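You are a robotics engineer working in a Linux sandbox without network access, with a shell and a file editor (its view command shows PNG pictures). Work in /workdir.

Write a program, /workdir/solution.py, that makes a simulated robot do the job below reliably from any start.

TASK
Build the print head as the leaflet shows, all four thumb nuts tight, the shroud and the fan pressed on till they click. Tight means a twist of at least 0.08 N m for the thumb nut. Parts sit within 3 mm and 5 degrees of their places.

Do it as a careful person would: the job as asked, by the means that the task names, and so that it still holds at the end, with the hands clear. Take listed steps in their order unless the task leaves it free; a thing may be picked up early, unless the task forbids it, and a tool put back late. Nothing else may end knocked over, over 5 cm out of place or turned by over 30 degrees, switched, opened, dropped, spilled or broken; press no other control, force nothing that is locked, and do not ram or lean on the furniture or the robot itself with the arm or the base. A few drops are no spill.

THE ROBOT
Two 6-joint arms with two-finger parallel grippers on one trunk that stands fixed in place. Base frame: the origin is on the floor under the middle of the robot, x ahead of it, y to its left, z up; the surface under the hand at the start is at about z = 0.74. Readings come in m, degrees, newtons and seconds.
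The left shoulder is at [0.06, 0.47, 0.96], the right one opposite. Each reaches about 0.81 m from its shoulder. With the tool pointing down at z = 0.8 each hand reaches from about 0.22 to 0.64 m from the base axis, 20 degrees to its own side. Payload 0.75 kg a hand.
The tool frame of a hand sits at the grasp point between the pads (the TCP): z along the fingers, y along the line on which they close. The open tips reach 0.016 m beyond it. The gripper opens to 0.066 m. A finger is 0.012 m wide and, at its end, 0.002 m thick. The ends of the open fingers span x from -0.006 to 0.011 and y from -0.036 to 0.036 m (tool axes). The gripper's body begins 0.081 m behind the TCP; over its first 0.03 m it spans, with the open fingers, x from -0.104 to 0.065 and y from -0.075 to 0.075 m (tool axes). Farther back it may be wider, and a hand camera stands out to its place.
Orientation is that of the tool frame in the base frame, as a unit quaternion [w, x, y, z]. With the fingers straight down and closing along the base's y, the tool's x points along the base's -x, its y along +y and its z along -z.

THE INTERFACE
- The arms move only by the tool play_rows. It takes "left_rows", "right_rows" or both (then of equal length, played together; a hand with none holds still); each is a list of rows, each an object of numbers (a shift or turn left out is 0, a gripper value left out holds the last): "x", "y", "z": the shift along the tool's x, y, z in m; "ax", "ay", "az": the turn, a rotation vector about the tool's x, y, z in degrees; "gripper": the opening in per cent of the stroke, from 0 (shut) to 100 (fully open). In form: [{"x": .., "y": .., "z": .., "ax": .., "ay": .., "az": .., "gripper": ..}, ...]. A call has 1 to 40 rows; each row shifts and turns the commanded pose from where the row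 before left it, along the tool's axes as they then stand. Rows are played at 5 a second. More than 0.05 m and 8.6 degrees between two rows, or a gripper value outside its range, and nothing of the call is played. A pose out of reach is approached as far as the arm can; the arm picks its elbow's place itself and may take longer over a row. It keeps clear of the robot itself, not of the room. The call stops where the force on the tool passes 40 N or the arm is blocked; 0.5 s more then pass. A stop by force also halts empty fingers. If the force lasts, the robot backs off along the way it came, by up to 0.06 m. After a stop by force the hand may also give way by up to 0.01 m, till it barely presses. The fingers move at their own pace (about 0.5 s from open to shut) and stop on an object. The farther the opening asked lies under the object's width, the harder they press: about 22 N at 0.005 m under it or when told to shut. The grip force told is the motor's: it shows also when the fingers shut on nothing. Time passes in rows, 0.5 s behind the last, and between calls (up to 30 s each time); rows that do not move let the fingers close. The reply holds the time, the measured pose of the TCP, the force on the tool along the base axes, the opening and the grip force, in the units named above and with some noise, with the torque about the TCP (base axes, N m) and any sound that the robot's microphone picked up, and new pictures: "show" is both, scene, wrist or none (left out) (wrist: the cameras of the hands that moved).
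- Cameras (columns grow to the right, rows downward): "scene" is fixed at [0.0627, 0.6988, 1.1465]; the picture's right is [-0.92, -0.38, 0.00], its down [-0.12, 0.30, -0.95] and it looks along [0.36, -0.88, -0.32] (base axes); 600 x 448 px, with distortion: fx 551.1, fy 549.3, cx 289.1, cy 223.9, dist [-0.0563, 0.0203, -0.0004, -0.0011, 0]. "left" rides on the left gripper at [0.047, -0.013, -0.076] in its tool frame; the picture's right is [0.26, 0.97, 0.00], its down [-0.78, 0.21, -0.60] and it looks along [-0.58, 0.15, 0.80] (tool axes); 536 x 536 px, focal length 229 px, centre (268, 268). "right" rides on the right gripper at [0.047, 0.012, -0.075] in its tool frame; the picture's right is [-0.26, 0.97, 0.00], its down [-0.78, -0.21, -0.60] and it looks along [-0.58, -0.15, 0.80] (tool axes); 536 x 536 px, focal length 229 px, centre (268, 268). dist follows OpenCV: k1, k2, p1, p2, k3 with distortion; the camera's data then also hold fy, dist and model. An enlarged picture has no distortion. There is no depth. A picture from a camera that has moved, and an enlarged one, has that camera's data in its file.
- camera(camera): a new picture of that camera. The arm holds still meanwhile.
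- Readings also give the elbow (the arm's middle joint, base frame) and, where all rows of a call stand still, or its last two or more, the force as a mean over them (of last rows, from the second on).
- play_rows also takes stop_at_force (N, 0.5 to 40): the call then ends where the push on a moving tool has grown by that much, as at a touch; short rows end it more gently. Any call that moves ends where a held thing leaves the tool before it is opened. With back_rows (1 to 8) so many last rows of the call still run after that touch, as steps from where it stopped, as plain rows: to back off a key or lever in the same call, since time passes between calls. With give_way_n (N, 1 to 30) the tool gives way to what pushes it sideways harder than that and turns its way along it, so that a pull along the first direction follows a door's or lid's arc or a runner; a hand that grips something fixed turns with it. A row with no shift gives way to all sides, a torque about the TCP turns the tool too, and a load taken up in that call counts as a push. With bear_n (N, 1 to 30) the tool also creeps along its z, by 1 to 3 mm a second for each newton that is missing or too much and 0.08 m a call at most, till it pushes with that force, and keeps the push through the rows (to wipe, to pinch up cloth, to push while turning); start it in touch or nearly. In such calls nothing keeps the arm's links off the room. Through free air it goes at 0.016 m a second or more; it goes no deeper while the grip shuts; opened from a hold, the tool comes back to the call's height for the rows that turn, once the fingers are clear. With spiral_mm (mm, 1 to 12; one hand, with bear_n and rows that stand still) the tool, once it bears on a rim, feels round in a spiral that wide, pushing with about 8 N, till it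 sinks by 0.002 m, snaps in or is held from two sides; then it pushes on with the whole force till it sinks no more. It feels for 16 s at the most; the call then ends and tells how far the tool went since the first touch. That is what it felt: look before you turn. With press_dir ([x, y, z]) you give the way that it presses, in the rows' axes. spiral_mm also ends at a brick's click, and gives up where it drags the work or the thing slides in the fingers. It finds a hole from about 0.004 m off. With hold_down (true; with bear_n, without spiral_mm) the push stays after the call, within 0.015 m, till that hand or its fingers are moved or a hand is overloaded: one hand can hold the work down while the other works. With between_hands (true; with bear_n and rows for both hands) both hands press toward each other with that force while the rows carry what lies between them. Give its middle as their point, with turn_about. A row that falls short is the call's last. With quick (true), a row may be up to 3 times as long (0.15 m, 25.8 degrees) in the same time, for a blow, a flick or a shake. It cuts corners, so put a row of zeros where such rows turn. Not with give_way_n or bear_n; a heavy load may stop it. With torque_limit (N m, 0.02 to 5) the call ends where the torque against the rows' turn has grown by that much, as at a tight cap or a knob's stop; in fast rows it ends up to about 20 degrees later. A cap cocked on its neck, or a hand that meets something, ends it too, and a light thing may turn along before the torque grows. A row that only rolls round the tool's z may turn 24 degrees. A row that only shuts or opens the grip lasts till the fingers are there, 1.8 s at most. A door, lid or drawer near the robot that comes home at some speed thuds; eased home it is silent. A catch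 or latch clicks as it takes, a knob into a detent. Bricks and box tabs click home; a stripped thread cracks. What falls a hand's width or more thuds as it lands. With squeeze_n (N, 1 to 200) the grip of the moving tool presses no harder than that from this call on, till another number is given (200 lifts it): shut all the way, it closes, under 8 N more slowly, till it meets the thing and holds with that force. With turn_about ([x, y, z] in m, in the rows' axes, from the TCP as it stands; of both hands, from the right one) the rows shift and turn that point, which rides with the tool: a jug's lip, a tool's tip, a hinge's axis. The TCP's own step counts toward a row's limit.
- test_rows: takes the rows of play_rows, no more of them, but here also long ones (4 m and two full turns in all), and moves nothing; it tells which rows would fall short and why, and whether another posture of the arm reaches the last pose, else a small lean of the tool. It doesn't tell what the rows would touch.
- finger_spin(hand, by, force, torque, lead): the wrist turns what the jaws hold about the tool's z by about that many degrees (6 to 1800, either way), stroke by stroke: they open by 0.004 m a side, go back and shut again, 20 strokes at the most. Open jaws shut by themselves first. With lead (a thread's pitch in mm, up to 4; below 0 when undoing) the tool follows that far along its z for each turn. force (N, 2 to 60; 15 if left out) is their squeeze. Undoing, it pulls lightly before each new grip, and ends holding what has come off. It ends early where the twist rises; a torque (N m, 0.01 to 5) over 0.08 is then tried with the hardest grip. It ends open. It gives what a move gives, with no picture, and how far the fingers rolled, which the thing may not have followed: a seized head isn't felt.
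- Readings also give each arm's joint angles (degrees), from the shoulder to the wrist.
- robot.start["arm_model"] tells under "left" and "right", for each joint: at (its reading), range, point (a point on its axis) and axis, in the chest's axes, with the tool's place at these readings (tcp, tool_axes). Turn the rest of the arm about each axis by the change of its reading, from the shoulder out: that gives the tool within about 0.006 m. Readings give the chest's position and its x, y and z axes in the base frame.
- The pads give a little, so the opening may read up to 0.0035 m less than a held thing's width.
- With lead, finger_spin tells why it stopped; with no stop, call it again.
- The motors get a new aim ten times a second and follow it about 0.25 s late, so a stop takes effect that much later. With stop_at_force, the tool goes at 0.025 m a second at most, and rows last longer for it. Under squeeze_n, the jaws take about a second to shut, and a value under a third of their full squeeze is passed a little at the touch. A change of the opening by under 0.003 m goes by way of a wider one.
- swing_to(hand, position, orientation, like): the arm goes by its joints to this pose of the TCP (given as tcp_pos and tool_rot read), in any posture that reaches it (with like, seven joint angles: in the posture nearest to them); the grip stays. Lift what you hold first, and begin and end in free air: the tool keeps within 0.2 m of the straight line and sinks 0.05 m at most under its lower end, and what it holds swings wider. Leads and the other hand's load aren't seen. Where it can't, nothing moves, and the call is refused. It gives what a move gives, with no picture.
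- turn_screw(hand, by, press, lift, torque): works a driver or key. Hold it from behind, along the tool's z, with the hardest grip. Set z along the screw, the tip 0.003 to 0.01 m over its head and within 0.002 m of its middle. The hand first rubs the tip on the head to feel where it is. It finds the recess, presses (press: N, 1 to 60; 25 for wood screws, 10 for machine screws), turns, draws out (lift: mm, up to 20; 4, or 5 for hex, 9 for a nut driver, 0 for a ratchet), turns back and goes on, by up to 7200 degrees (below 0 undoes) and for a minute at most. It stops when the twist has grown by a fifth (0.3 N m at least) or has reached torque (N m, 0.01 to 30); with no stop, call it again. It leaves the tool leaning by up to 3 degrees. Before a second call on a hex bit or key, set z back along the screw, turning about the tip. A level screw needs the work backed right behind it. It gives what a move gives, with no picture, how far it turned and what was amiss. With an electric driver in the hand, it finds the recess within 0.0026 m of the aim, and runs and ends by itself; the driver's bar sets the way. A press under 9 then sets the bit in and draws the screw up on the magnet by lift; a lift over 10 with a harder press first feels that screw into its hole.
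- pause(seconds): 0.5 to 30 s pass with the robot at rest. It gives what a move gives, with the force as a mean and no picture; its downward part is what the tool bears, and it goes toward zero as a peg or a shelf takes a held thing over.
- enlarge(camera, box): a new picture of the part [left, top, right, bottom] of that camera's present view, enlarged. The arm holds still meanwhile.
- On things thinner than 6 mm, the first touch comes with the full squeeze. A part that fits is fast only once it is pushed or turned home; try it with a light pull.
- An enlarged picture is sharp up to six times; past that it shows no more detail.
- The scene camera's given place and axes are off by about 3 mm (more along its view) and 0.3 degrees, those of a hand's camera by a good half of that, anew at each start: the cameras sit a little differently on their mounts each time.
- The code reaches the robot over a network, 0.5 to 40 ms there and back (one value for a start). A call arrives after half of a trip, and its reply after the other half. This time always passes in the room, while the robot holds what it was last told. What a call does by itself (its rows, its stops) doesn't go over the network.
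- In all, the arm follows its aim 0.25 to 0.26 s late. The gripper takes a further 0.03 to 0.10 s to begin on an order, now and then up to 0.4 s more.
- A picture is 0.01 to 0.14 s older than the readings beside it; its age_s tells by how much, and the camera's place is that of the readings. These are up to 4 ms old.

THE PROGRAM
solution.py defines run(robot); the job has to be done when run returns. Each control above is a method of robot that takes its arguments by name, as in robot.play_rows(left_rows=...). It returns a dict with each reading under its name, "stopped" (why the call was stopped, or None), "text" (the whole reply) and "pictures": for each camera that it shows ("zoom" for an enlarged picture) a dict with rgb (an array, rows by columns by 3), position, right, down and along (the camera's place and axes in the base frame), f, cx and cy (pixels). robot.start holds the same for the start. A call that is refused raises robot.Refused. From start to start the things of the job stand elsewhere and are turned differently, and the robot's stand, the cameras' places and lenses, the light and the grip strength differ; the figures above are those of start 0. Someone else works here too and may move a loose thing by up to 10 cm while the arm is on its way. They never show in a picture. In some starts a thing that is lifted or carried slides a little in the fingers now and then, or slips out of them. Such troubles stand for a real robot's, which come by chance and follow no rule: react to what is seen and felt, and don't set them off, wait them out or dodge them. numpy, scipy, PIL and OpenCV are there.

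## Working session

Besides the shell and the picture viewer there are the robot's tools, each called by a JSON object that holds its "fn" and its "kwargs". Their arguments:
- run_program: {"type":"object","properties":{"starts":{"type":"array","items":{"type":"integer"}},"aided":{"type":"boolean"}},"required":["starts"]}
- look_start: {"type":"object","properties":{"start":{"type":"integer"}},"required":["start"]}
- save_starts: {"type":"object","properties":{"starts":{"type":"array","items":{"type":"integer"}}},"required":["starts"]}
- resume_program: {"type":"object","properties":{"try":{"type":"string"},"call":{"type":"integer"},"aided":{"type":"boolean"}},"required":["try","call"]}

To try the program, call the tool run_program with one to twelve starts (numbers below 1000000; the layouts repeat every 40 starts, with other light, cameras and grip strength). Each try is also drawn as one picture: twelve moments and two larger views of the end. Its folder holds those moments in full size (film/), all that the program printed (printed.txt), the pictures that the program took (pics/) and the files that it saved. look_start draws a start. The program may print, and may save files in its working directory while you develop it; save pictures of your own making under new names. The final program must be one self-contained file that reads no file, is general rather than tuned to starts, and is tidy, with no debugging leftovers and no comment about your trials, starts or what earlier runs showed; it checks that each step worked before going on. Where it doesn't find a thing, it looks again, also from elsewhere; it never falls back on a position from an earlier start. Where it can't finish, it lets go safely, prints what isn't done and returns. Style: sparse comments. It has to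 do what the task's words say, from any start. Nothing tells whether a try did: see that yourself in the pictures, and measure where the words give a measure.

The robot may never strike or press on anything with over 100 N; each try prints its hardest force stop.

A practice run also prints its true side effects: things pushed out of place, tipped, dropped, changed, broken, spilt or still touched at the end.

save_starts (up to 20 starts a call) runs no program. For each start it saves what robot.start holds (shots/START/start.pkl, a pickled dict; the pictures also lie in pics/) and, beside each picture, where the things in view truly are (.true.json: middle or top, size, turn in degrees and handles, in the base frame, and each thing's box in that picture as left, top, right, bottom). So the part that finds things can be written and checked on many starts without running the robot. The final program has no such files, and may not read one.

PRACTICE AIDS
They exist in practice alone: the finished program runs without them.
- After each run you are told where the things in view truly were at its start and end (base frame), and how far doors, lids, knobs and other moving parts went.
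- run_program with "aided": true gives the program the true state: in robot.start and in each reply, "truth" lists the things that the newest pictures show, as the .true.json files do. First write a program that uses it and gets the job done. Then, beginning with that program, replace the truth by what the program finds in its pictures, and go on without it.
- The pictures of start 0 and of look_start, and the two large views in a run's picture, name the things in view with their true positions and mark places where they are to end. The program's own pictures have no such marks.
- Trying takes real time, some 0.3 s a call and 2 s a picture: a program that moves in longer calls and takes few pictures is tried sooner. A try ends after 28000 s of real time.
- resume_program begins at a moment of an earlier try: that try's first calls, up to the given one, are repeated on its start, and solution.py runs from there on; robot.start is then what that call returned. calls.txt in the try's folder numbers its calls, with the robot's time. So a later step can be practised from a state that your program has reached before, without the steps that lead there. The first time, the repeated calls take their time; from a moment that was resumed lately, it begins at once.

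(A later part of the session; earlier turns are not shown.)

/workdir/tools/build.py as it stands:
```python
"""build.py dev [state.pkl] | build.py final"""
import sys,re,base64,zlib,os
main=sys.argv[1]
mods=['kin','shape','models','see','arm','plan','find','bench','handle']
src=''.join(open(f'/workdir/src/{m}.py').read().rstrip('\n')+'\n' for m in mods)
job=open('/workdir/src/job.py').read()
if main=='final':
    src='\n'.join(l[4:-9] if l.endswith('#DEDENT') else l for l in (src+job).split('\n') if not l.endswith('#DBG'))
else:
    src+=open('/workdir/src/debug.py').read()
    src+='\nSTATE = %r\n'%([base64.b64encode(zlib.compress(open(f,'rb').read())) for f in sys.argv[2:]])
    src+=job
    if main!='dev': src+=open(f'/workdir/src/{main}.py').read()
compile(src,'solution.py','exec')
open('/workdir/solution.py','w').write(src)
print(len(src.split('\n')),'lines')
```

```bash
cd /workdir; grep -v -E 'settle|pic ' runs/032_start16/log.txt | cut -c1-260; python3 tools/build.py t9 runs/030_start1/state_0959_fan.pkl
```

```text
== pick nut [561.55 -11.76] right tilt 30 0 width 0.019399999999999997 clock 0
    TRUE nut [0.56, -0.02, 0.745] yaw -101.0 tilt 0 [0.74, 0.75] mine [561.6 -11.6 740. ]
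    closed 0.0182 [ 0.49 -0.2   1.1  -0.01 -0.12  0.1 ]
    grip 0.88/56 s0 [ 7.41 -0.11 19.32] moved [-0.08 -0.1  -0.03 -0.05 -0.38  0.11] w 0.0182
    down [315.  127.5] [-0.49  0.65 -0.91  0.15  0.26 -0.37] press 0.7
    TRUE nut [0.319, 0.125, 0.745] yaw -81.0 tilt 0 [0.74, 0.75] mine [315.4 127.2 740. ]
== pick nut [315.45 127.16] left tilt 0 0 width 0.019399999999999997 clock 807
    TRUE nut [0.319, 0.125, 0.745] yaw -81.0 tilt 0 [0.74, 0.75] mine [315.7 126.6 740. ]
    closed 0.018 [ 0.32 -0.32  1.08 -0.14  0.01 -0.09]
    grip 0.90/57 s0 [-0.02  0.1  18.53] moved [-0.07  0.11  0.12 -0.04  0.53 -0.09] w 0.018
    grip 0.87/59 s0 [-0.01  0.03 18.53] moved [ 0.02 -0.07 -0.01 -0.02  0.12  0.07] w 0.018
    off [ 0.05 -0.    5.04 -0.3  -0.18  0.08] press 4.0 [-4.   5.6  6.3]
    nut turns 0.90 plate turned -3.3 [('car', [0.349, 0.037, 0.76], 115.0, 0), ('thu', [0.359, 0.086, 0.783], 117.0, 0)]
    nut turns 1.82 plate turned -4.0 [('car', [0.345, 0.038, 0.76], 111.0, 0), ('thu', [0.359, 0.086, 0.782], 141.0, 0)]
    nut turns 2.75 plate turned -1.5 [('car', [0.345, 0.04, 0.76], 110.0, 0), ('thu', [0.36, 0.087, 0.781], 165.0, 0)]
    nut turns 3.67 plate turned -1.1 [('car', [0.345, 0.04, 0.76], 109.0, 0), ('thu', [0.36, 0.088, 0.781], -170.0, 0)]
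    nut turns 4.60 plate turned -0.6 [('car', [0.345, 0.04, 0.76], 108.0, 0), ('thu', [0.361, 0.088, 0.78], -145.0, 0)]
    nut turns 5.49 plate turned -0.1 [('car', [0.345, 0.04, 0.76], 108.0, 0), ('thu', [0.361, 0.088, 0.779], -97.0, 0)]
    nut turns 6.00 plate turned -0.6 [('car', [0.345, 0.04, 0.76], 107.0, 0), ('thu', [0.362, 0.087, 0.779], 89.0, 0)]
    bear 25 press 22.8 [ 2.  -2.9 26. ]
    WRENCH False 0.11 rolled 44.0 twist 0.118 press 19.0
    nut turns 5.98 plate turned -4.7 [('car', [0.341, 0.041, 0.76], 102.0, 0), ('thu', [0.362, 0.087, 0.779], 68.0, 0)]
    bear 26 press 23.6 [-5.   7.6 25.7]
  STOP left stopped in row 3 (left hand): the torque grew by the amount asked; the commanded pose is now the measured one
    WRENCH True 0.11 rolled 5.2 twist -0.089 press 1.7
    nut turns 5.98 plate turned -3.0 [('car', [0.339, 0.042, 0.76], 99.0, 0), ('thu', [0.362, 0.087, 0.779], 65.0, 0)]
good True
free ccw [ 0.01 -0.01  0.02 -0.01]
free cw [ 0.01 -0.   -0.01 -0.04]
free ccw [ 0.04 -0.   -0.01  0.01]
free cw [ 0.   -0.01  0.03  0.01]
    nut turns 5.98 plate turned 0.1 [('car', [0.339, 0.042, 0.76], 99.0, 0), ('thu', [0.362, 0.087, 0.779], 65.0, 0)]
    bear 25 press 22.5 [ 1.1 -1.4 25.5]
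EXP 25 12 0.003 0 2.6 [0.09 0.11 0.18] [0.06 0.04] press 19.8 [-1.07  0.36 22.61] miss [ 0.36 -0.72  0.17  0.37  0.06 -0.  ]
    nut turns 6.18 plate turned -7.6 [('car', [0.333, 0.046, 0.76], 92.0, 0), ('thu', [0.362, 0.087, 0.779], 58.0, 0)]
    bear 25 press 23.8 [ 3.2 -3.1 27. ]
EXP 25 14 0.003 0 2.6 [0.09 0.13 0.11] [0.06 0.04] press 20.4 [-2.18 -0.05 23.13] miss [ 1.44  3.27  0.22  0.83  0.37 -0.  ]
    nut turns 6.19 plate turned -3.8 [('car', [0.33, 0.05, 0.76], 88.0, 0), ('thu', [0.361, 0.089, 0.779], 54.0, 0)]
    bear 25 press 25.6 [-2.8  4.4 28. ]
EXP 25 12 0.003 4 2.6 [ 0.06 -0.01  0.06] [0.02 0.01] press 24.8 [ 3.48  1.48 27.8 ] miss [ 4.67  4.74  0.08  0.7   0.28 -0.  ]
    nut turns 6.20 plate turned -0.2 [('car', [0.329, 0.05, 0.76], 88.0, 0), ('thu', [0.361, 0.089, 0.779], 54.0, 0)]
    bear 25 press 22.7 [-2.8  1.6 25.3]
EXP 25 14 0.002 4 2.6 [0.03 0.07 0.09] [0.08 0.04] press 18.4 [ 2.46  0.58 21.33] miss [ 2.26  6.4  -0.18  0.93  0.59  0.  ]
    nut turns 6.20 plate turned -0.2 [('car', [0.329, 0.05, 0.76], 88.0, 0), ('thu', [0.36, 0.089, 0.779], 54.0, 0)]
    bear 29 press 26.8 [-3.9  3.7 29.2]
EXP 29 12 0.003 0 2.6 [0.14 0.17 0.16] [0.09 0.1 ] press 28.2 [-1.18 -0.93 31.09] miss [1.08 0.17 0.15 0.46 0.23 0.  ]
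    nut turns 6.18 plate turned -7.7 [('car', [0.324, 0.055, 0.76], 80.0, 0), ('thu', [0.36, 0.089, 0.779], 46.0, 0)]
    bear 25 press 24.2 [-1.3  3.1 26.8]
EXP 25 12 0.003 0 6 [0.17 0.18 0.1 ] [0.09 0.13] press 24.8 [ 0.72 -3.66 27.99] miss [ 1.15  1.99  0.22  0.77  0.28 -0.  ]
    nut turns 6.20 plate turned -0.2 [('car', [0.323, 0.057, 0.76], 80.0, 0), ('thu', [0.359, 0.091, 0.779], 46.0, 0)]
    bear 25 press 24.2 [ 4.  -4.6 27.6]
EXP 25 12 0.0015 6 2.6 [ 0.01 -0.02  0.02] [0.03 0.01] press 22.8 [ 7.99 -0.4  26.15] miss [ 4.69  6.22  0.29  0.62  0.12 -0.  ]
    nut turns 6.20 plate turned -0.2 [('car', [0.322, 0.057, 0.76], 80.0, 0), ('thu', [0.359, 0.091, 0.779], 46.0, 0)]
    bear 25 press 25.9 [ 3.1 -1.  29. ]
EXP 25 12 0.003 0 2.6 [0.07 0.13 0.19] [0.14 0.1 ] press 22.4 [-2.75  1.44 25.07] miss [ 1.3   0.15  0.49  0.12 -0.03 -0.  ]
    nut turns 6.19 plate turned -4.0 [('car', [0.32, 0.06, 0.76], 76.0, 0), ('thu', [0.359, 0.092, 0.779], 41.0, 0)]
    bear 25 press 26.1 [-2.9  2.9 28.6]
EXP 25 14 0.003 0 2.6 [0.15 0.23 0.21] [0.09 0.09] press 26.2 [-3.12  0.77 28.84] miss [ 0.99  1.16  0.35  0.18 -0.07 -0.  ]
    nut turns 6.17 plate turned -9.9 [('car', [0.314, 0.068, 0.76], 66.0, 0), ('thu', [0.358, 0.092, 0.779], 31.0, 0)]
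    bear 25 press 25.5 [ 3.4 -3.2 28.8]
EXP 25 12 0.003 4 2.6 [0.01 0.03 0.09] [0.09 0.05] press 23.9 [ 4.68 -2.06 27.19] miss [3.24 4.04 0.36 0.51 0.31 0.  ]
    nut turns 6.20 plate turned -1.0 [('car', [0.314, 0.068, 0.76], 65.0, 0), ('thu', [0.358, 0.091, 0.779], 31.0, 0)]
    bear 25 press 23.8 [ 3.2 -2.8 27. ]
EXP 25 14 0.002 4 2.6 [0.08 0.06 0.02] [-0.02 -0.03] press 22.1 [-0.8   3.27 24.7 ] miss [5.56 4.37 0.23 0.31 0.09 0.  ]
    nut turns 6.20 plate turned -0.1 [('car', [0.314, 0.068, 0.76], 65.0, 0), ('thu', [0.358, 0.092, 0.779], 30.0, 0)]
    bear 29 press 30.8 [ 2.5 -1.6 33.9]
EXP 29 12 0.003 0 2.6 [0.19 0.06 0.18] [0.16 0.14] press 27.0 [ 0.34 -4.48 30.18] miss [2.37 3.41 0.26 0.61 0.09 0.  ]
    nut turns 6.20 plate turned -1.3 [('car', [0.313, 0.07, 0.76], 63.0, 0), ('thu', [0.358, 0.092, 0.779], 29.0, 0)]
    bear 25 press 23.7 [-2.4  3.2 26.2]
EXP 25 12 0.003 0 6 [0.07 0.08 0.18] [0.09 0.08] press 23.9 [-3.09 -0.34 26.61] miss [ 3.35  0.85  0.5   0.6  -0.32 -0.  ]
    nut turns 6.20 plate turned -1.6 [('car', [0.312, 0.072, 0.76], 62.0, 0), ('thu', [0.358, 0.093, 0.779], 27.0, 0)]
    bear 25 press 23.6 [-0.1 -0.8 26.5]
EXP 25 12 0.0015 6 2.6 [ 0.04 -0.02  0.08] [0.08 0.03] press 24.7 [ 5.29  0.17 27.88] miss [5.6  5.41 0.52 0.46 0.11 0.  ]
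    nut turns 6.20 plate turned -0.5 [('car', [0.311, 0.072, 0.76], 61.0, 0), ('thu', [0.357, 0.093, 0.779], 27.0, 0)]
== pick plate [308.91  74.46] left tilt 0 0 width 0.0298 clock 1189
    TRUE plate [0.312, 0.071, 0.76] yaw 62.0 tilt 0 [0.74, 0.781] mine [309.   74.3 740. ]
    closed 0.0283 [-1.29  1.57 -2.42  0.04  0.09 -0.  ]
    slid [340.  25.] [ 0.16  0.36 -1.88  0.24  0.22 -0.03] press -2.9
    TRUE plate [0.342, 0.022, 0.76] yaw 84.0 tilt 0 [0.74, 0.78] mine [340.7  24.9 740. ]
  gather ['plate']
  found plate [341.    24.63] 85 0.80 0.88
== pick hotend [531.72 -64.04] right tilt 30 0 width 0.022 clock 1210
    TRUE hotend [0.529, -0.071, 0.751] yaw -109.0 tilt 0 [0.74, 0.762] mine [531.5 -64.2 740. ]
    closed 0.0209 [-0.54 -0.48  0.17 -0.23  0.38  0.12]
    grip 0.70/150 s0 [14.47 -0.09 25.94] moved [-0.05  0.02 -0.23 -0.15 -0.29  0.05] w 0.0209
    down [327.5 152.5] [ 0.51 -1.83 -1.64 -0.15  0.28 -0.23] press 2.0
    TRUE hotend [0.331, 0.151, 0.751] yaw -29.0 tilt 0 [0.74, 0.762] mine [327.8 154.8 740. ]
== pick hotend [327.81 154.75] left tilt 0 0 width 0.022 clock 1230
    TRUE hotend [0.332, 0.151, 0.751] yaw -29.0 tilt 0 [0.74, 0.762] mine [327.3 153.6 740. ]
    closed 0.0209 [-0.23  0.44 -1.06  0.27  0.23 -0.04]
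    grip 0.50/199 s0 [ 1.63  0.04 28.94] moved [-0.19  0.14 -0.11 -0.2  -1.04  0.28] w 0.0209
    off [ 0.53 -0.78  8.03 -0.34 -0.03 -0.04] press 5.8 [-0.4   1.86  8.38]
    grip 0.59/204 s2 [ 2.02  0.14 29.75] moved [ 0.39  0.1   0.8   0.06  2.62 -0.1 ] w 0.0209
    off [ 0.48 -0.28  5.86 -0.54  2.22 -0.6 ] press 6.4 [0.74 0.37 9.16]
    bear 8 press 6.9 [ 2.2 -4.1 10.2]
    rests 0.62/165 c1.00 above 0.8 [-0.24 -0.13  0.43  0.17  0.59  0.42]
    TRUE hotend [0.34, 0.021, 0.784] yaw 84.0 tilt 0 [0.773, 0.795] mine [338.4  23.6 773.3]
    TRUE plate [0.342, 0.021, 0.76] yaw 84.0 tilt 0 [0.74, 0.78] mine [341.4  23.3 740. ]
== pick shroud [ 516.82 -285.07] right tilt 0 0 width 0.046 clock 1266
    TRUE shroud [0.508, -0.291, 0.755] yaw -14.0 tilt 0 [0.74, 0.771] mine [ 516.7 -285.1  740. ]
    closed 0.0449 [0.02 0.14 1.77 0.25 0.11 0.3 ]
    grip 0.78/214 s0 [ 3.67  0.02 33.44] moved [ 0.39 -0.04  0.2   0.01  0.24  0.17] w 0.0449
    off [ 0.23 -0.14  1.44 -0.18 -0.1   0.01] press -0.2 [ 0.09 -1.17  2.51]
    grip 0.71/213 s0 [ 3.68  0.02 33.44] moved [ 0.01 -0.    0.01  0.06  0.04 -0.  ] w 0.0449
    off [ 0.48  0.53  1.    0.02 -0.17 -0.07] press -6.4 [ 8.47 16.58 -2.09]
  HEARD 445 snap
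    bear 10 press 9.6 [-4.2 -8.8 11.4]
    CLICKS 1
    rests 0.76/182 c1.00 above 0.1 [-0.12 -0.2  -0.02 -0.04  0.3  -0.  ]
    TRUE shroud [0.342, 0.02, 0.789] yaw -96.0 tilt 0 [0.773, 0.804] mine [341.1  22.2 773.3]
    TRUE plate [0.342, 0.02, 0.76] yaw 84.0 tilt 0 [0.74, 0.78] mine [341.1  22.2 740. ]
== pick fan [627.95  52.54] left tilt 44 0 width 0.054 clock 1305
    closed 0.0552 [-0.42  0.08 -0.63  0.17  0.09  0.16]
    grip 0.93/219 s0 [ 9.39  0.04 18.36] moved [-1.    0.03 -0.16  0.02 -0.16  0.06] w 0.0552
    down [390.  227.5] [-1.91  1.14 -2.03  0.42  0.64 -0.19] press 0.4
== pick fan [391.99 226.14] left tilt 0 0 width 0.04 clock 1325
    closed 0.0389 [-0.74  1.34 -0.47  0.26  0.26  0.24]
    grip 0.86/197 s1 [ 4.41 -0.02 18.59] moved [-0.58  0.01 -0.88 -0.07  0.12  0.05] w 0.0389
    grip 0.84/197 s0 [ 4.42 -0.01 18.58] moved [ 0.    0.   -0.01 -0.03  0.   -0.  ] w 0.0389
    off [ 0.99 -1.39  4.76 -0.34 -0.3  -0.05] press 3.0 [-5.56  8.9   4.59]
    grip 0.87/197 s0 [ 4.41 -0.01 18.59] moved [-0.01  0.    0.01 -0.   -0.    0.  ] w 0.0389
    off [ 0.59  0.15  1.41  0.06 -0.04  0.03] press 0.9 [ 0.72 -1.53  3.93]
    grip 0.83/197 s0 [ 4.43 -0.03 18.54] moved [ 0.03 -0.02 -0.05 -0.02  0.05 -0.01] w 0.0389
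    off [ 0.31  0.23  1.17  0.12 -0.12  0.12] press 0.9 [ 0.72 -1.53  3.93]
  HEARD 512 snap
    bear 10 press 9.4 [-3.2  4.3 11.5]
    CLICKS 1
    rests 0.82/164 c0.90 above 0.4 [ 0.12 -0.04  0.25 -0.24 -0.37 -0.06]
    TRUE plate [0.342, 0.02, 0.76] yaw 84.0 tilt 0 [0.74, 0.78] mine [341.8  22.5 740. ]
[]
2209 lines
```

{"fn": "resume_program", "kwargs": {"try": "030_start1", "call": 992, "aided": true}}

```text
start 1: the program ran to its end; ended at 1282 s after 146 calls; force stops 0; side effects: ph fan is still touched; picture: runs/034_start1/film.png
truly, at the start (base frame, m): carriage plate middle [0.467, 0.008, 0.76], turned 114.0 degrees; round spacer middle [0.379, 0.167, 0.744], turned 85.0 degrees; carriage wheel middle [0.361, 0.089, 0.745], turned -123.0 degrees; round spacer middle [0.411, 0.108, 0.744], turned -94.0 degrees; carriage wheel middle [0.29, -0.037, 0.745], turned -162.0 degrees; hex spacer middle [0.358, 0.195, 0.744], turned -4.0 degrees; carriage wheel middle [0.271, -0.16, 0.745], turned 64.0 degrees; hex spacer middle [0.334, 0.296, 0.744], turned -85.0 degrees; carriage wheel middle [0.61, -0.078, 0.745], turned 3.0 degrees; hot end mount middle [0.49, 0.181, 0.753], turned -77.0 degrees; hot end middle [0.594, 0.015, 0.751], turned -47.0 degrees; thumb nut middle [0.318, -0.309, 0.745], turned 37.0 degrees; thumb nut middle [0.604, -0.13, 0.745], turned 118.0 degrees; thumb nut middle [0.372, -0.355, 0.745], turned -133.0 degrees; thumb nut middle [0.544, -0.12, 0.745], turned 18.0 degrees; fan shroud middle [0.596, 0.106, 0.755], turned -151.0 degrees
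truly, at the end (base frame, m): carriage plate middle [0.246, -0.017, 0.76], turned 26.0 degrees; carriage wheel middle [0.197, -0.008, 0.76], turned 101.0 degrees; round spacer middle [0.269, 0.027, 0.75], turned 68.0 degrees; carriage wheel middle [0.269, 0.027, 0.76], turned 166.0 degrees; carriage wheel middle [0.223, -0.062, 0.76], turned -50.0 degrees; carriage wheel middle [0.295, -0.027, 0.76], turned 25.0 degrees; hot end mount middle [0.245, -0.017, 0.778], turned 25.0 degrees; hot end middle [0.245, -0.015, 0.784], turned 26.0 degrees; thumb nut middle [0.197, -0.007, 0.779], turned 173.0 degrees; thumb nut middle [0.295, -0.027, 0.779], turned -51.0 degrees; thumb nut middle [0.269, 0.027, 0.779], turned 27.0 degrees; thumb nut middle [0.223, -0.062, 0.779], turned -144.0 degrees; fan shroud middle [0.245, -0.017, 0.803], turned -155.0 degrees; hot end fan middle [0.245, -0.017, 0.818], turned 26.0 degrees; blue lead middle [0.346, -0.42, 0.743]; blue plug middle [0.462, -0.395, 0.746], turned -90.0 degrees
```

```bash
cd /workdir; grep -v -E 'settle|pic ' runs/034_start1/log.txt | cut -c1-260; ls runs/034_start1 runs/034_start1/film
```

```text
    bear 10 press 8.3 [-0.8 -0.2 11.1]
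    bear 18 press 19.5 [ 2.9 -3.9 22.9]
    bear 26 press 25.2 [ 0.3 -3.5 28.4]
    bear 31 press 31.7 [ 1.5 -2.6 34.9]
clicks 0
    rests 0.82/144 c0.88 above 0.3 [ 0.06  0.15  0.32 -0.02 -0.01  0.1 ]
    TRUE fan [0.246, -0.018, 0.804] yaw 26.0 tilt 0 [0.799, 0.809] mine [245.8 -17.6 799.3]
    TRUE plate [0.245, -0.019, 0.76] yaw 26.0 tilt 0 [0.74, 0.78] mine [245.8 -17.6 740. ]
    pull 0.6103951166687003 False
retake True 0
    grip 0.82/195 s4 [ 2.91 -0.07 19.9 ] moved [-0.04  0.55 -0.49 -0.44  0.22 -0.14] w 0.0386
    off [ 0.6  -0.22  0.68 -0.08 -0.13  0.11] press 2.6 [-5.22 11.53  3.95]
    grip 0.82/195 s0 [ 2.94 -0.05 19.85] moved [ 0.03  0.01 -0.05 -0.02  0.09  0.01] w 0.0386
    off [ 0.01  0.04  0.38 -0.05 -0.11  0.01] press 2.6 [-5.22 11.53  3.95]
    bear 10 press 9.9 [ 1.9 -5.3 13.4]
    bear 18 press 17.3 [ 0.9 -0.9 20.2]
    bear 26 press 26.0 [-4.8  7.7 27.7]
    bear 31 press 28.6 [-1.5  2.5 31.1]
    CLICKS 0
    rests 0.80/138 c0.94 above 0.3 [0.02 0.22 0.31 0.01 0.05 0.28]
    TRUE fan [0.246, -0.017, 0.804] yaw 26.0 tilt 0 [0.799, 0.809] mine [245.8 -17.  799.3]
    TRUE plate [0.246, -0.018, 0.76] yaw 26.0 tilt 0 [0.74, 0.78] mine [245.8 -17.  740. ]
    pull 0.6039588436151754 False
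    grip 0.77/196 s8 [ 2.87  0.07 21.54] moved [ 0.15 -0.61 -0.48 -0.71  0.48 -0.15] w 0.039
    off [-0.05 -0.31  1.77  0.28  0.16  0.08] press 0.3 [ 0.75 -0.71  3.19]
    grip 0.77/196 s0 [ 2.9   0.08 21.5 ] moved [ 0.03  0.   -0.04 -0.14  0.06 -0.02] w 0.039
    off [-0.52  0.1   1.57  0.27  0.04  0.08] press 0.3 [ 0.75 -0.71  3.19]
    bear 10 press 9.9 [ 0.3 -2.5 13. ]
    bear 18 press 17.9 [ 0.9 -1.1 20.9]
    bear 26 press 23.6 [-1.8  3.4 25.9]
    bear 31 press 30.6 [-1.   0.1 33.3]
    CLICKS 0
    rests 0.80/144 c0.94 above 0.4 [ 0.05 -0.24  0.18 -0.53  0.04  0.24]
    TRUE fan [0.246, -0.018, 0.804] yaw 26.0 tilt 0 [0.799, 0.809] mine [246.2 -17.4 799.3]
    TRUE plate [0.246, -0.017, 0.76] yaw 26.0 tilt 0 [0.74, 0.78] mine [246.2 -17.4 740. ]
    pull 0.6077936597171627 False
    grip 0.78/196 s3 [ 3.2  -0.01 20.54] moved [ 0.4   0.5  -0.18  0.1   0.03 -0.51] w 0.039
    off [ 0.22 -0.64  1.36  0.07  0.    0.21] press 2.7 [ 0.97 -1.71  5.76]
    grip 0.77/196 s0 [ 3.19  0.01 20.57] moved [-0.01  0.01  0.03  0.02 -0.04  0.01] w 0.039
    off [-0.18 -0.02  1.01 -0.08  0.01  0.04] press 2.7 [ 0.97 -1.71  5.76]
    bear 10 press 10.3 [ 2.9 -8.6 14.2]
    bear 18 press 17.4 [ 0.1 -1.6 20.4]
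    bear 26 press 27.9 [ 3.7 -5.8 31.5]
    bear 31 press 30.9 [-3.7  6.2 32.8]
    CLICKS 0
    rests 0.82/167 c0.95 above 0.1 [-0.06  0.08  0.07 -0.02  0.1   0.09]
    TRUE fan [0.246, -0.017, 0.804] yaw 26.0 tilt 0 [0.799, 0.809] mine [245.8 -16.8 799.3]
    TRUE plate [0.246, -0.017, 0.76] yaw 26.0 tilt 0 [0.74, 0.78] mine [245.8 -16.8 740. ]
fit False
    pull 0.59538929508679 False
retake True 0
runs/034_start1:
calls.txt
film
film.png
log.txt
pics
printed.txt
r1001.jpg
r1001.pkl
r1002.jpg
r1002.pkl
r1003.jpg
r1003.pkl
r1004.jpg
r1004.pkl
r1005.jpg
r1005.pkl
r1006.jpg
r1006.pkl
r1007.jpg
r1007.pkl
r1008.jpg
r1008.pkl
r1009.jpg
r1009.pkl
r1010.jpg
r1010.pkl
r1011.jpg
r1011.pkl
r1012.jpg
r1012.pkl
r1013.jpg
r1013.pkl
r1014.jpg
r1014.pkl
r1015.jpg
r1015.pkl
r1016.jpg
r1016.pkl
r1017.jpg
r1017.pkl
r1018.jpg
r1018.pkl
r1019.jpg
r1019.pkl
r1020.jpg
r1020.pkl
r1021.jpg
r1021.pkl
r1022.jpg
r1022.pkl
r1023.jpg
r1023.pkl
r1024.jpg
r1024.pkl
r1025.jpg
r1025.pkl
r1026.jpg
r1026.pkl
r1027.jpg
r1027.pkl
solution.py

runs/034_start1/film:
00_1160s.png
01_1160s.png
02_1160s.png
03_1222s.png
04_1222s.png
05_1222s.png
06_1222s.png
07_1222s.png
08_1222s.png
09_1282s.png
10_1282s.png
11_1282s.png
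```

View /workdir/runs/034_start1/film.png

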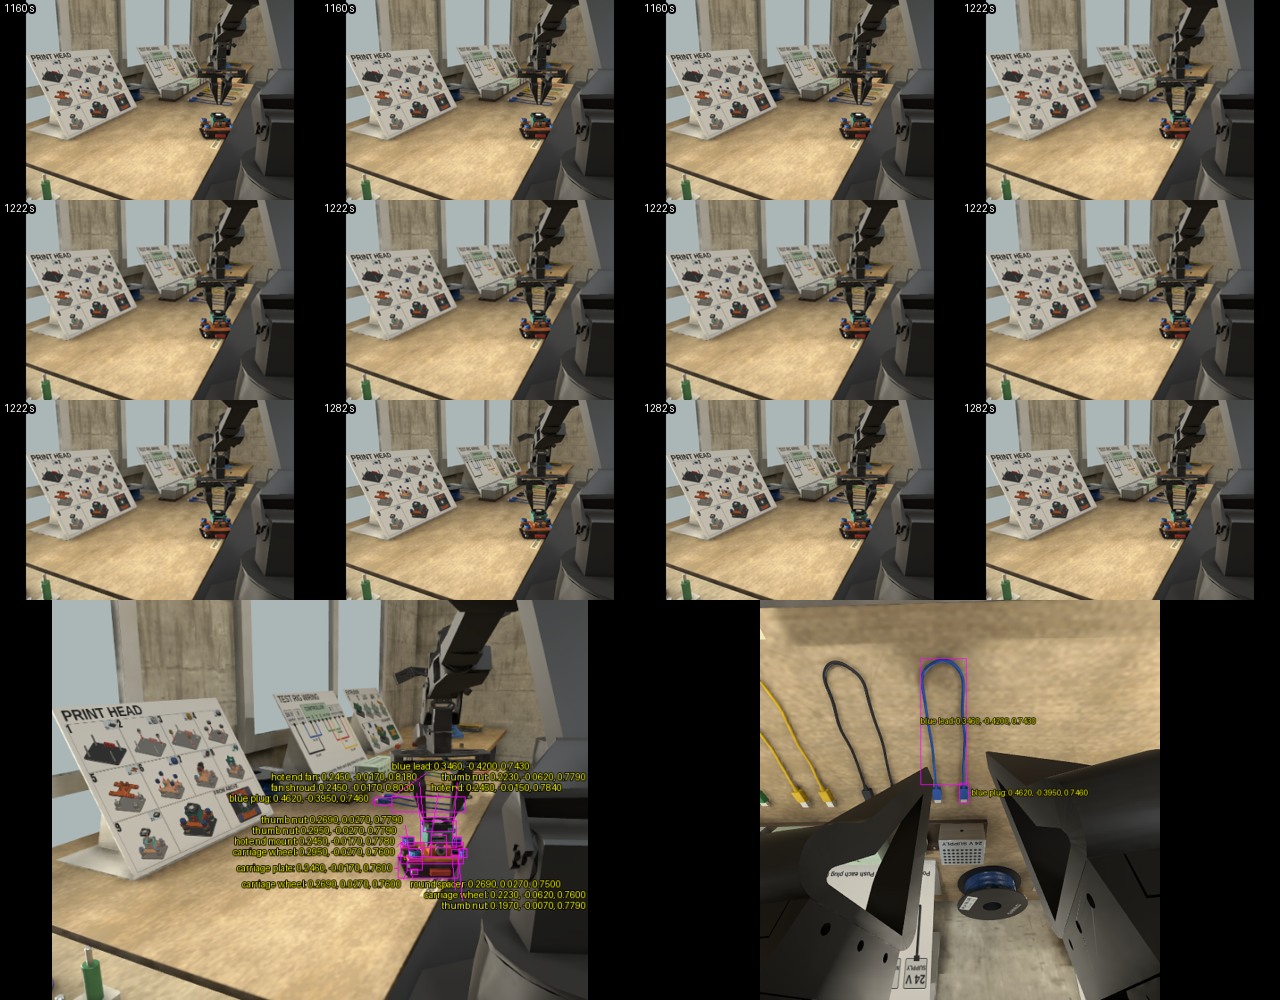

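```bash
cd /workdir; grep -v -E 'settle|pic ' runs/030_start1/log.txt | tail -48 | cut -c1-220; grep -n -i -E 'snap|pop|heard|click' runs/030_start1/calls.txt | head; sed -n '975,993p' runs/030_start1/calls.txt | cut -c1-300
```

```text
== pick hotend [595.15  20.94] right tilt 48 0 width 0.022 clock 1022
    TRUE hotend [0.593, 0.017, 0.751] yaw -46.0 tilt 0 [0.74, 0.762] mine [595.1  20.2 740. ]
    closed 0.0211 [ 1.62 -1.2   0.6  -0.07 -0.09 -0.29]
    grip 0.59/131 s2 [17.65 -0.07 22.92] moved [-0.18 -0.05  0.25 -0.62 -0.27 -0.7 ] w 0.0211
    down [ 375.  -197.5] [-0.04 -2.07 -0.41 -0.44  0.28  0.02] press 0.2
    TRUE hotend [0.371, -0.197, 0.751] yaw -47.0 tilt 0 [0.74, 0.762] mine [ 375. -195.  740.]
== pick hotend [ 375.01 -195.03] right tilt 0 0 width 0.022 clock 1040
    TRUE hotend [0.371, -0.197, 0.751] yaw -47.0 tilt 0 [0.74, 0.762] mine [ 374.3 -195.5  740. ]
    closed 0.0207 [ 0.49  0.1  -0.75  0.59 -0.6   0.33]
    grip 0.64/188 s0 [ 4.81 -0.05 28.84] moved [-0.02 -0.04  0.07  0.18 -1.29  0.16] w 0.0207
    off [-0.06 -0.99  2.74 -0.15  0.15 -0.12] press -0.3 [-0.43  0.    2.48]
    grip 0.61/189 s0 [ 4.87 -0.08 28.75] moved [ 0.06 -0.03 -0.08  0.28  0.02  0.05] w 0.0207
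    off [ 0.33  0.02  0.27  0.31 -0.18 -0.11] press 1.8 [0.54 2.27 4.8 ]
    rests 0.61/226 c0.94 [ 0.37 -0.12  0.68  1.09 -0.08 -0.03]
    TRUE hotend [0.245, -0.016, 0.784] yaw 26.0 tilt 0 [0.773, 0.795] mine [243.8 -15.8 773.3]
    TRUE plate [0.245, -0.019, 0.76] yaw 26.0 tilt 0 [0.74, 0.78] mine [245.1 -18.4 740. ]
== pick shroud [595.93 111.28] left tilt 20 0 width 0.046 clock 1064
    TRUE shroud [0.597, 0.105, 0.759] yaw -151.0 tilt 0 [0.743, 0.774] mine [594.9 111.2 740. ]
    closed 0.0449 [-1.14  0.09 -6.04  0.13 -0.12  0.2 ]
    grip 0.70/209 s11 [12.96  0.05 37.34] moved [-1.6  -0.02 -3.11 -0.15  0.26  0.1 ] w 0.0449
    down [ 312.5 -110. ] [-1.38 -0.04 -0.31 -0.1   0.61 -0.06] press 2.1
    TRUE shroud [0.313, -0.112, 0.755] yaw -151.0 tilt 0 [0.74, 0.771] mine [ 314.1 -110.3  740. ]
== pick shroud [ 314.13 -110.25] right tilt 0 0 width 0.046 clock 1090
    TRUE shroud [0.313, -0.112, 0.755] yaw -151.0 tilt 0 [0.74, 0.771] mine [ 314.  -111.1  740. ]
    closed 0.0449 [-0.   -0.05 -0.37 -0.07  0.1  -0.13]
    grip 0.75/207 s0 [ 3.8  -0.06 35.2 ] moved [ 0.26 -0.11 -0.17  0.29  0.09  0.05] w 0.0449
    off [-0.15 -0.71  4.57 -0.13  0.05  0.16] press 0.1 [-0.17  0.16  2.99]
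    grip 0.77/207 s0 [ 3.81 -0.04 35.23] moved [ 0.    0.01  0.03 -0.04  0.03 -0.  ] w 0.0449
    off [ 0.19  0.61  0.75  0.44  0.04 -0.11] press 1.1 [0.55 2.37 4.18]
  HEARD 952 snap
    bear 10 press 10.5 [ 1.9  5.3 14. ]
    CLICKED True
    rests 0.79/198 c1.00 [-0.04 -0.01 -0.05 -0.16 -0.12 -0.35]
    TRUE shroud [0.245, -0.018, 0.789] yaw -155.0 tilt 0 [0.773, 0.804] mine [245.2 -18.3 773.3]
    TRUE plate [0.245, -0.019, 0.76] yaw 26.0 tilt 0 [0.74, 0.78] mine [245.2 -18.3 740. ]
== pick fan [289.93  98.5 ] left tilt 0 0 width 0.04 clock 1124
    closed 0.0386 [ 0.28 -0.44 -1.16 -0.51 -0.47 -0.03]
    grip 0.81/196 s1 [ 2.94 -0.04 19.47] moved [-0.03 -0.09 -0.68 -0.04 -0.05 -0.27] w 0.0386
  HEARD 979 snap, pop
    off [ 1.02 -0.58  0.58 -0.02  0.04  0.37] press 9.7 [ 1.02 -3.84 12.91]
    grip 0.77/195 s0 [ 3.05 -0.06 19.29] moved [ 0.11 -0.02 -0.19 -0.02  0.27  0.04] w 0.0386
    off [-0.07  0.02  0.29  0.19  0.16 -0.04] press 9.7 [ 1.02 -3.84 12.91]
    bear 10 press 11.5 [ 1.1 -3.7 14.8]
    CLICKED True
    rests 0.81/158 c0.95 [ 0.02  0.    0.25 -0.21 -0.05  0.06]
    TRUE plate [0.245, -0.019, 0.76] yaw 26.0 tilt 0 [0.74, 0.78] mine [245.9 -18.5 740. ]
The print head is built.
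END clock 1166 calls 994 real 2989
975 1144.6 s camera
976 1145.7 s play_rows
977 1146.9 s play_rows
978 1148.0 s play_rows
979 1149.7 s play_rows
980 1149.7 s camera
981 1149.8 s enlarge
982 1151.2 s play_rows
983 1152.7 s play_rows
984 1154.0 s play_rows
985 1155.2 s play_rows
986 1156.7 s play_rows
987 1157.4 s play_rows
988 1158.1 s play_rows
989 1158.8 s play_rows
990 1160.4 s play_rows
991 1160.4 s camera
992 1160.5 s enlarge
993 1164.4 s play_rows
```

```bash
cd /workdir; for d in runs/0*; do if [ -f $d/log.txt ]; then h=$(grep HEARD $d/log.txt | tr -s ' ' | tr '\n' ';'); [ -n "$h" ] && echo $d $h; fi; done; grep -l HEARD runs/*/printed.txt | head -20
```

```text
runs/030_start1 HEARD 952 snap; HEARD 979 snap, pop;
runs/030_start9 HEARD 890 snap; HEARD 912 snap;
runs/032_start16 HEARD 445 snap; HEARD 512 snap;
```

```bash
cd /workdir; cat src/models.py; cat src/plan.py
```

```text
POSTS = np.array([(-40, 30), (40, 30), (-40, -30), (40, -30)])
DECK, POST_TOP = 6, 41


def plate_shape():
    s = Shape(2.5)
    s.prism(rounded(-54, 54, -44, 44, 5.9), DECK - 1.8, DECK, inner=0.3)
    s.box(-16, 16, 34.3, 42.8, DECK, DECK + 8.9)
    for at in POSTS:
        s.lathe([(2.5, DECK), (2.5, POST_TOP - 1.5), (1.4, POST_TOP)], at, 12, inner=0)
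        s.mark(circle(1.4, at, 8), POST_TOP, 0.4)
    s.colours = [('dark', [(x, y, DECK) for x in (-45, -20, 0, 20, 45) for y in (-35, -12, 12)]),
                 ('red', [(x, 39, DECK + 8.9) for x in (-10, 0, 10)])]
    return s


def round_shape():
    s = Shape(1.5)
    s.lathe([(5.5, 0), (6, 0.5), (6, 8.5)], inner=0)
    s.mark(circle(5.5), 9)
    s.mark(circle(3.3), 9, 0.8)
    s.mark(circle(2.8), 8.5, 0.4)
    s.colours = [('grey', [(*p, 9) for p in circle(4.4, sides=8)])]
    return s


def hex_shape():
    s = Shape(1.5)
    s.lathe([(6.79, 0), (6.79, 9)], sides=6)
    s.mark(circle(2.95), 9, 0.7)
    s.colours = [('brass', [(*p, 9) for p in circle(4.5, sides=8)])]
    return s


def wheel_shape():
    s = Shape(2)
    s.lathe([(9.9, 0), (12, 1.9), (12, 8.1), (9.9, 10)], inner=0)
    s.mark(circle(8.05), 10)
    s.mark(circle(3.3), 10, 0.5)
    s.colours = [('dark', [(*p, 9.5) for p in circle(10.2, sides=8)]), ('grey', [(*p, 10) for p in circle(5.6, sides=8)])]
    return s


def nut_shape():
    s = Shape(2)
    s.lathe([(9.62, 0), (9.62, 10)], weight=0.6)
    s.mark(circle(4.255), 10, 1.5)
    s.colours = [('blue', [(*p, 10) for p in circle(7, sides=8)])]
    return s


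def mount_shape():
    s = Shape(2.5)
    s.prism(rounded(-52, 52, 20, 40, 3), 4, 8, inner=0.4)
    s.prism(rounded(-52, 52, -40, -20, 3), 4, 8, inner=0.4)
    s.box(-23, 23, -22, 22, 4, 8, inner=0.4)
    for at in POSTS:
        s.lathe([(5, 0), (5, 4)], at, 8, weight=0)
        s.mark(circle(2.8, at, 16), 8)
    rail = [(11.3, 8), (14.9, 8), (11.3, 16.3), (14.9, 16.3), (12.3, 18), (13.9, 18)]
    for k in (-1, 1):
        s.solid([(k * x, y, z) for y in (-8, 19.2) for x, z in rail], weight=0.3, inner=0.5)
        s.solid([(k * x, y, z) for z, d in ((8, 0), (23.3, 0), (25.7, 1.2))
                 for x in (6.3 + d, 17) for y in (23.6 + d, 28.8 - d)], weight=0.4)
    s.box(-6.3, 6.3, 23.6, 28.8, 8, 13, weight=0)
    s.colours = [('orange', [(x, y, 8) for x in (-48, -28, 0, 28, 48) for y in (-34, -25, 35)] + [(19, 0, 8), (-19, 0, 8)])]
    return s


def hotend_shape():
    s = Shape(2)
    s.box(-11, 11, -10.8, 15, 0, 22, inner=0.3, weight=0.6)
    s.solid([(x * (10 - 0.8 * (i != 0)), -20.75 + y * (6.25 - 0.8 * (i != 1)), 11 + z * (7.5 - 0.8 * (i != 2)))
             for x in (-1, 1) for y in (-1, 1) for z in (-1, 1) for i in range(3)], inner=0)
    for r0, r1, y0, y1, weight, inner in [(0.5, 2.6, -34, -31.2, 0.5, 0), (3.8, 3.8, -31.2, -27, 0.5, 0), (8, 8, 15, 20.2, 0.5, 0.3),
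                                          (6, 6, 20.2, 26.2, 0.5, 0), (8, 8, 26.2, 30, 0.7, 0.3), (3.2, 3.2, 30, 34, 1, 0)]:
        s.lathe([(r0, y0), (r1, y1)], (0, 11), 16, 'y', weight=weight, inner=inner)
    s.colours = [('grey', [(x, y, 22) for x in (-6, 0, 6) for y in (-6, 2, 10)]),
                 ('red', [(x, y, 18.5) for x in (-6, 0, 6) for y in (-23, -19)])]
    return s


def shroud_shape():
    s = Shape(2.5)
    s.box(-23, 23, -23, 23, 23, 26, inner=0.5)
    s.mark(circle(14, sides=32), 26)
    for k in (-1, 1):
        s.box(k * 15, k * 20, -23, 23, 0, 23, inner=0.4)
        for j in (-1, 1):
            s.box(k * 20.6, k * 23, j * 12.3, j * 23, 26, 31, inner=0.3)
            s.box(k * 12.3, k * 23, j * 20.6, j * 23, 26, 31, inner=0.3)
    s.colours = [('teal', [(*p, 26) for p in circle(18, sides=12)])]
    return s


def fan_shape():
    s = Shape(2.5)
    s.prism(rounded(-20, 20, -20, 20, 3), 0, 10, inner=0.4)
    s.mark(circle(9, sides=32), 10)
    s.mark(circle(18.4, sides=32), 10, 0.3)
    for k in (-1, 1):
        for j in (-1, 1):
            s.mark(circle(1.6, (16 * k, 16 * j), 10), 10, 0.3)
    s.colours = [('dark', [(*p, 10) for p in circle(16, sides=12)]), ('light', [(*p, 10) for p in circle(5, sides=6)])]
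    return s


def finger_shape(k):
    s = Shape(2)
    tip = [(x, y, 16) for x in (-1.3, 8.5) for y in (0.2, 2.3)]
    root = [(21.4, 4.8, -40), (-19.7, 4.8, -40), (21.1, 22, -40), (-18, 22, -40)]
    s.solid([(x, k * y, z) for x, y, z in tip + root], inner=0)
    bow = [(21, -40), (29, -47), (31.5, -54), (30, -61), (24, -68), (21, -95), (-26, -95), (-26, -57), (-19, -40)]
    s.solid([(x, k * y, z) for x, z in bow for y in (4.5 - (z + 40) * 0.08, 25)], weight=0)
    return s


def palm_shape():
    s = Shape(8)
    s.box(-30, 30, -75, 75, -200, -81)
    s.box(25, 65, -28, 28, -111, -66)
    s.box(-112, -25, -28, 28, -165, -81)
    return s


SHAPES = {name: s.done() for name, s in {
    'plate': plate_shape(), 'round': round_shape(), 'hex': hex_shape(),
    'wheel': wheel_shape(), 'nut': nut_shape(), 'mount': mount_shape(), 'hotend': hotend_shape(),
    'shroud': shroud_shape(), 'fan': fan_shape(), 'finger+': finger_shape(1), 'finger-': finger_shape(-1),
    'palm': palm_shape()}.items()}



PAD = np.array([0.0035, 0, 0.012])
TIPS = np.array([(x, 0, 0.016) for x in (-0.0013, 0.0085)])
PASS = {'plate': 0.42, 'mount': 0.45, 'hotend': 0.35, 'shroud': 0.45, 'fan': 0.45, 'wheel': 0.5, 'nut': 0.5, 'round': 0.45, 'hex': 0.45}
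ROUND = ('round', 'wheel', 'nut')
ANY = range(0, 360, 15)
# Nearer to the robot than this, an upright hand can't turn all the way round.
NEAREST = 0.265
# Where the fingers may close on each kind: place (mm), headings (degrees), width and height of the tips (mm).
GRIPS = {
    'round': [((0, 0), ANY, 12, 1.5)],
    'hex': [((0, 0), range(0, 360, 60), 12, 1.5)],
    'wheel': [((0, 0), ANY, 24, 2)],
    'nut': [((0, 0), ANY, 19.4, 3.5)],
    'mount': [((0, 4), (90, 270), 29.8, 10)],
    'hotend': [((0, 2), (90, 270), 22, 12)],
    'shroud': [((0, 0), range(0, 360, 90), 46, 19)],
    'fan': [((0, 0), range(0, 360, 90), 40, 3)],
    'plate': [(at, ANY, 5, DECK + 8) for at in POSTS],
}
# More of them, good enough to bring a far part nearer.
ROUGH_GRIPS = {
    'hex': [((0, 0), [a for a in ANY if a % 60], 12.6, 1.5)],
    'fan': [((0, 0), range(45, 360, 90), 54, 2.5)],
    'mount': [((x, y), (0, 180), 20, 2.5) for x in (-35, 35) for y in (-30, 30)],
}
TURNS = {'round': ANY, 'hex': ANY, 'wheel': ANY, 'nut': ANY, 'mount': [0], 'hotend': [0], 'shroud': [0, 180], 'fan': range(0, 360, 90)}
STEEPEST = {'round': 20, 'hex': 20, 'wheel': 20, 'nut': 0, 'mount': 20, 'hotend': 20, 'shroud': 10, 'fan': 10}


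class Grasp:
    """The hand's pose T on a part; with a sideways lean it comes at the pose onto, and the part rolls into line."""

    def __init__(self, kind, at, yaw, width, height, tilt, lean=0, rough=False):
        R = rot([0, 0, np.radians(yaw)]) @ rot([0, -np.radians(tilt), 0]) @ DOWN
        pad = R @ (PAD - [0.003 * (kind == 'nut' and not tilt), 0, 0])
        self.T = frame([at[0] / 1000 - pad[0], at[1] / 1000 - pad[1], height / 1000 - (TIPS @ R[2]).min()], R)
        pivot = frame(apply(self.T, PAD) * [1, 1, 0] + UP * height / 1000)
        self.onto = pivot @ frame(R=rot(np.cross(R[:, 1], UP) * np.radians(lean))) @ inv(pivot) @ self.T
        self.width, self.tilt, self.lean = width / 1000, tilt, lean
        self.opening = min(self.width + 0.018, STROKE)
        self.cost = (tilt / 15) ** 2 + 0.3 * (tilt != 0) + abs(lean) / 3 + 3 * rough


def grasps(kind, steepest, higher=0):
    tilts = [t for t in (0, 10, -10, 20, -20, 30, -30, 38, 44, 48) if abs(t) <= steepest]
    rough = ROUGH_GRIPS.get(kind, []) if steepest > 20 else []
    leans = (0, 12, -12, 24, -24) if kind == 'hotend' and steepest > 20 else (0,)
    return [Grasp(kind, at, yaw, width, height + higher, tilt, lean, (at, yaws, width, height) in rough)
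            for at, yaws, width, height in GRIPS[kind] + rough for yaw in yaws for tilt in tilts for lean in leans]


def handle_of(bench):
    """The kind and height (mm) of the topmost piece in the plate's middle by which it can be slid, if any."""
    found = [(kind, T[2, 3] * 1000) for shape, T in bench.pieces for kind in ('mount', 'hotend', 'shroud') if shape is SHAPES[kind]]
    return found[-1] if found else None


def grasps_on(bench, part, steepest):
    if part is not bench.plate or len(bench.pieces) == 1:
        return grasps(part.kind, steepest)
    kind, height = handle_of(bench) or ('plate', max(T[2, 3] for _, T in bench.pieces) * 1000 - DECK + 3)
    return grasps(kind, min(steepest, 20 if handle_of(bench) else 50), height)


def strain(arm, T):
    """A quick measure of how awkward poses are for an arm."""
    out = T[..., :3, 3] - T[..., :3, 2] * arm.chain.hand - arm.shoulder
    length = np.linalg.norm(out, axis=-1)
    spare = arm.chain.stretch - length
    x, y = -T[..., 0, 0], -T[..., 1, 0]
    roll = np.arctan2(out[..., 0] * y - out[..., 1] * x, out[..., 0] * x + out[..., 1] * y)
    return np.where((spare > 0.006) & (length > 0.27) & (body_gap(T) > 0), 0.04 / np.maximum(spare, 0.006) + 9 * (spare < 0.012) + 0.12 * roll ** 2, np.inf)


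def workable(bench, arm, T, width, part, cache):
    """The added cost of a pose once reach and neighbours are checked; infinite where it won't do."""
    key = (arm.side, round(width, 4), *np.round(T[:3] + 1e-7, 4).ravel())
    if key not in cache:
        cache[key] = np.inf
        for margin, cost in ((0.006, 0), (0.0015, 9)):
            if all(arm.solve(shifted(T, UP * z), margin) is not None for z in (0, 0.045)):
                room = bench.room(shifted(T, UP * 0.003), width, part)
                if room > 0.002:
                    cache[key] = cost + 0.012 / room - 1
                break
    return cache[key]


def plan_move(bench, part, seats, steepest, cache, worth=None, limit=np.inf):
    """The best (cost, arm, grasp, seat) that takes a part to one of the seats; worth adds a cost by the hand's poses there."""
    options, source, choices = [], part.T, grasps_on(bench, part, steepest)
    for arm in bench.arms:
        for grasp in choices:
            hand = source @ grasp.onto
            failed = sum(side == arm.side and np.trace(R.T @ hand[:3, :3]) > 2.7 for side, R in part.missed)
            first = grasp.cost + strain(arm, hand) + 0.15 * arm.parked + 4 * failed
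            if first < limit:
                ends = seats @ grasp.T
                costs = first + strain(arm, ends) + (worth(ends) if worth else 0)
                options += [(costs[i], arm, grasp, seats[i]) for i in np.argsort(costs)[:12] if costs[i] < limit]
    best = None
    for cost, arm, grasp, seat in sorted(options, key=lambda o: o[0]):
        if cost >= limit:
            break
        cost += workable(bench, arm, source @ grasp.onto, grasp.opening, part, cache)
        if cost < limit:
            cost += workable(bench, arm, seat @ grasp.T, grasp.width + 0.008, part, cache)
        if cost < limit and min(clearance(shape, F, part.shape, np.eye(4)) for shape, F in
                                hand_parts(grasp.onto, grasp.opening) + [(SHAPES['palm'], grasp.onto)]) > 0.002:
            limit, best = cost, (cost, arm, grasp, seat)
    return best


def upright(arm, points, height):
    """The strain of a hand that points straight down over these places."""
    poses = np.tile(np.eye(4), (len(points), 1, 1))
    out = points[:, :2] - arm.shoulder[:2]
    poses[:, :2, 0], poses[:, 2, 2] = -out, -1
    poses[:, :2, 3], poses[:, 2, 3] = points[:, :2], TABLE + height
    return strain(arm, poses)


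def outline(part, T):
    return cv2.convexHull(apply(T, part.shape.corners)[:, :2].astype(np.float32))[:, 0]


def apart(hull, points):
    """How far points lie outside a convex outline, at the least."""
    side = np.roll(hull, -1, 0) - hull
    normal = side[:, ::-1] * [1, -1] / (np.linalg.norm(side, axis=1)[:, None] + 1e-12)
    return (points @ normal.T - (normal * hull).sum(1)).max(1)


def plate_places(bench):
    """Places for the plate where the hands reach its posts well, each with the parts in its way; best first."""
    plate, places = bench.plate, []
    others = [(p, outline(p, p.T)) for p in bench.lying(plate)]
    poses = [frame([x, y, TABLE]) @ turned(heading(plate.T) + a) for x in np.arange(0.28, 0.47, 0.01)
             for y in np.arange(-0.2, 0.201, 0.0125) for a in np.radians([0, -22, 22])]
    for T in [plate.T] + poses:
        points = apply(T, np.c_[np.vstack([POSTS, [0, 0]]), np.zeros(5)] / 1000)
        costs = np.array([upright(arm, points, 0.09) for arm in bench.arms])
        cost = costs.min(0).sum() + 0.5 * np.minimum(costs.max(0), 3).sum() + 1.5 * (not np.allclose(T, plate.T))
        hull = outline(plate, T)
        cost += 60 * max(NEAREST + 0.05 - points[:, 0].min(), 0)
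        if cost < np.inf and points[:, 0].min() > NEAREST and bench.table.holds(hull, 0.012):
            if handle_of(bench):
                cost += 10 * np.linalg.norm(T[:2, 3] - plate.T[:2, 3])
                hull = cv2.convexHull(np.vstack([hull, outline(plate, plate.T)]))[:, 0]
            gaps = [(p, min(apart(hull, edge).min(), apart(edge, hull).min())) for p, edge in others]
            blocking = [p for p, d in gaps if d < 0.014]
            cost += sum(0.7 + 20 * p.shape.radius for p in blocking) + sum(0.3 for _, d in gaps if 0.014 <= d < 0.03)
            places.append((cost, T, hull, blocking))
    return sorted(places, key=lambda o: o[0])


def free_places(bench, part, arms, keep_free=None):
    """Poses on the table, clear of the rest, where one of these arms reaches a part well, and the cost of each."""
    points = np.array([(x, y, TABLE) for x in np.arange(NEAREST, 0.6, 0.0125) for y in np.arange(-0.36, 0.361, 0.0125)])
    span = np.linalg.norm(part.shape.corners[:, :2], axis=1).max()
    hulls = [outline(p, p.T) for p in bench.lying(part)] + ([] if keep_free is None else [keep_free])
    free = np.min([apart(hull, points[:, :2]) for hull in hulls] + [bench.table.margin(points) + 0.006], axis=0) - span
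    costs = np.min([upright(arm, points, 0.06) for arm in arms], axis=0) * 3 + 2 * np.linalg.norm(points - part.T[:3, 3], axis=1)
    costs = np.where(free > 0.016, costs + 0.03 / np.clip(free, 0.01, 0.04), np.inf)
    turns = np.array([turned(heading(part.T) + a) for a in np.radians(range(0, 360, 20))])
    keep = np.flatnonzero(costs < np.inf)
    return np.array([frame(points[i]) @ turns for i in keep]).reshape(-1, 4, 4), np.repeat(costs[keep], len(turns))


def plan_relay(bench, part, arms, keep_free=None):
    seats, costs = free_places(bench, part, arms, keep_free)
    return plan_move(bench, part, seats, 50, {}, lambda _: costs)
```

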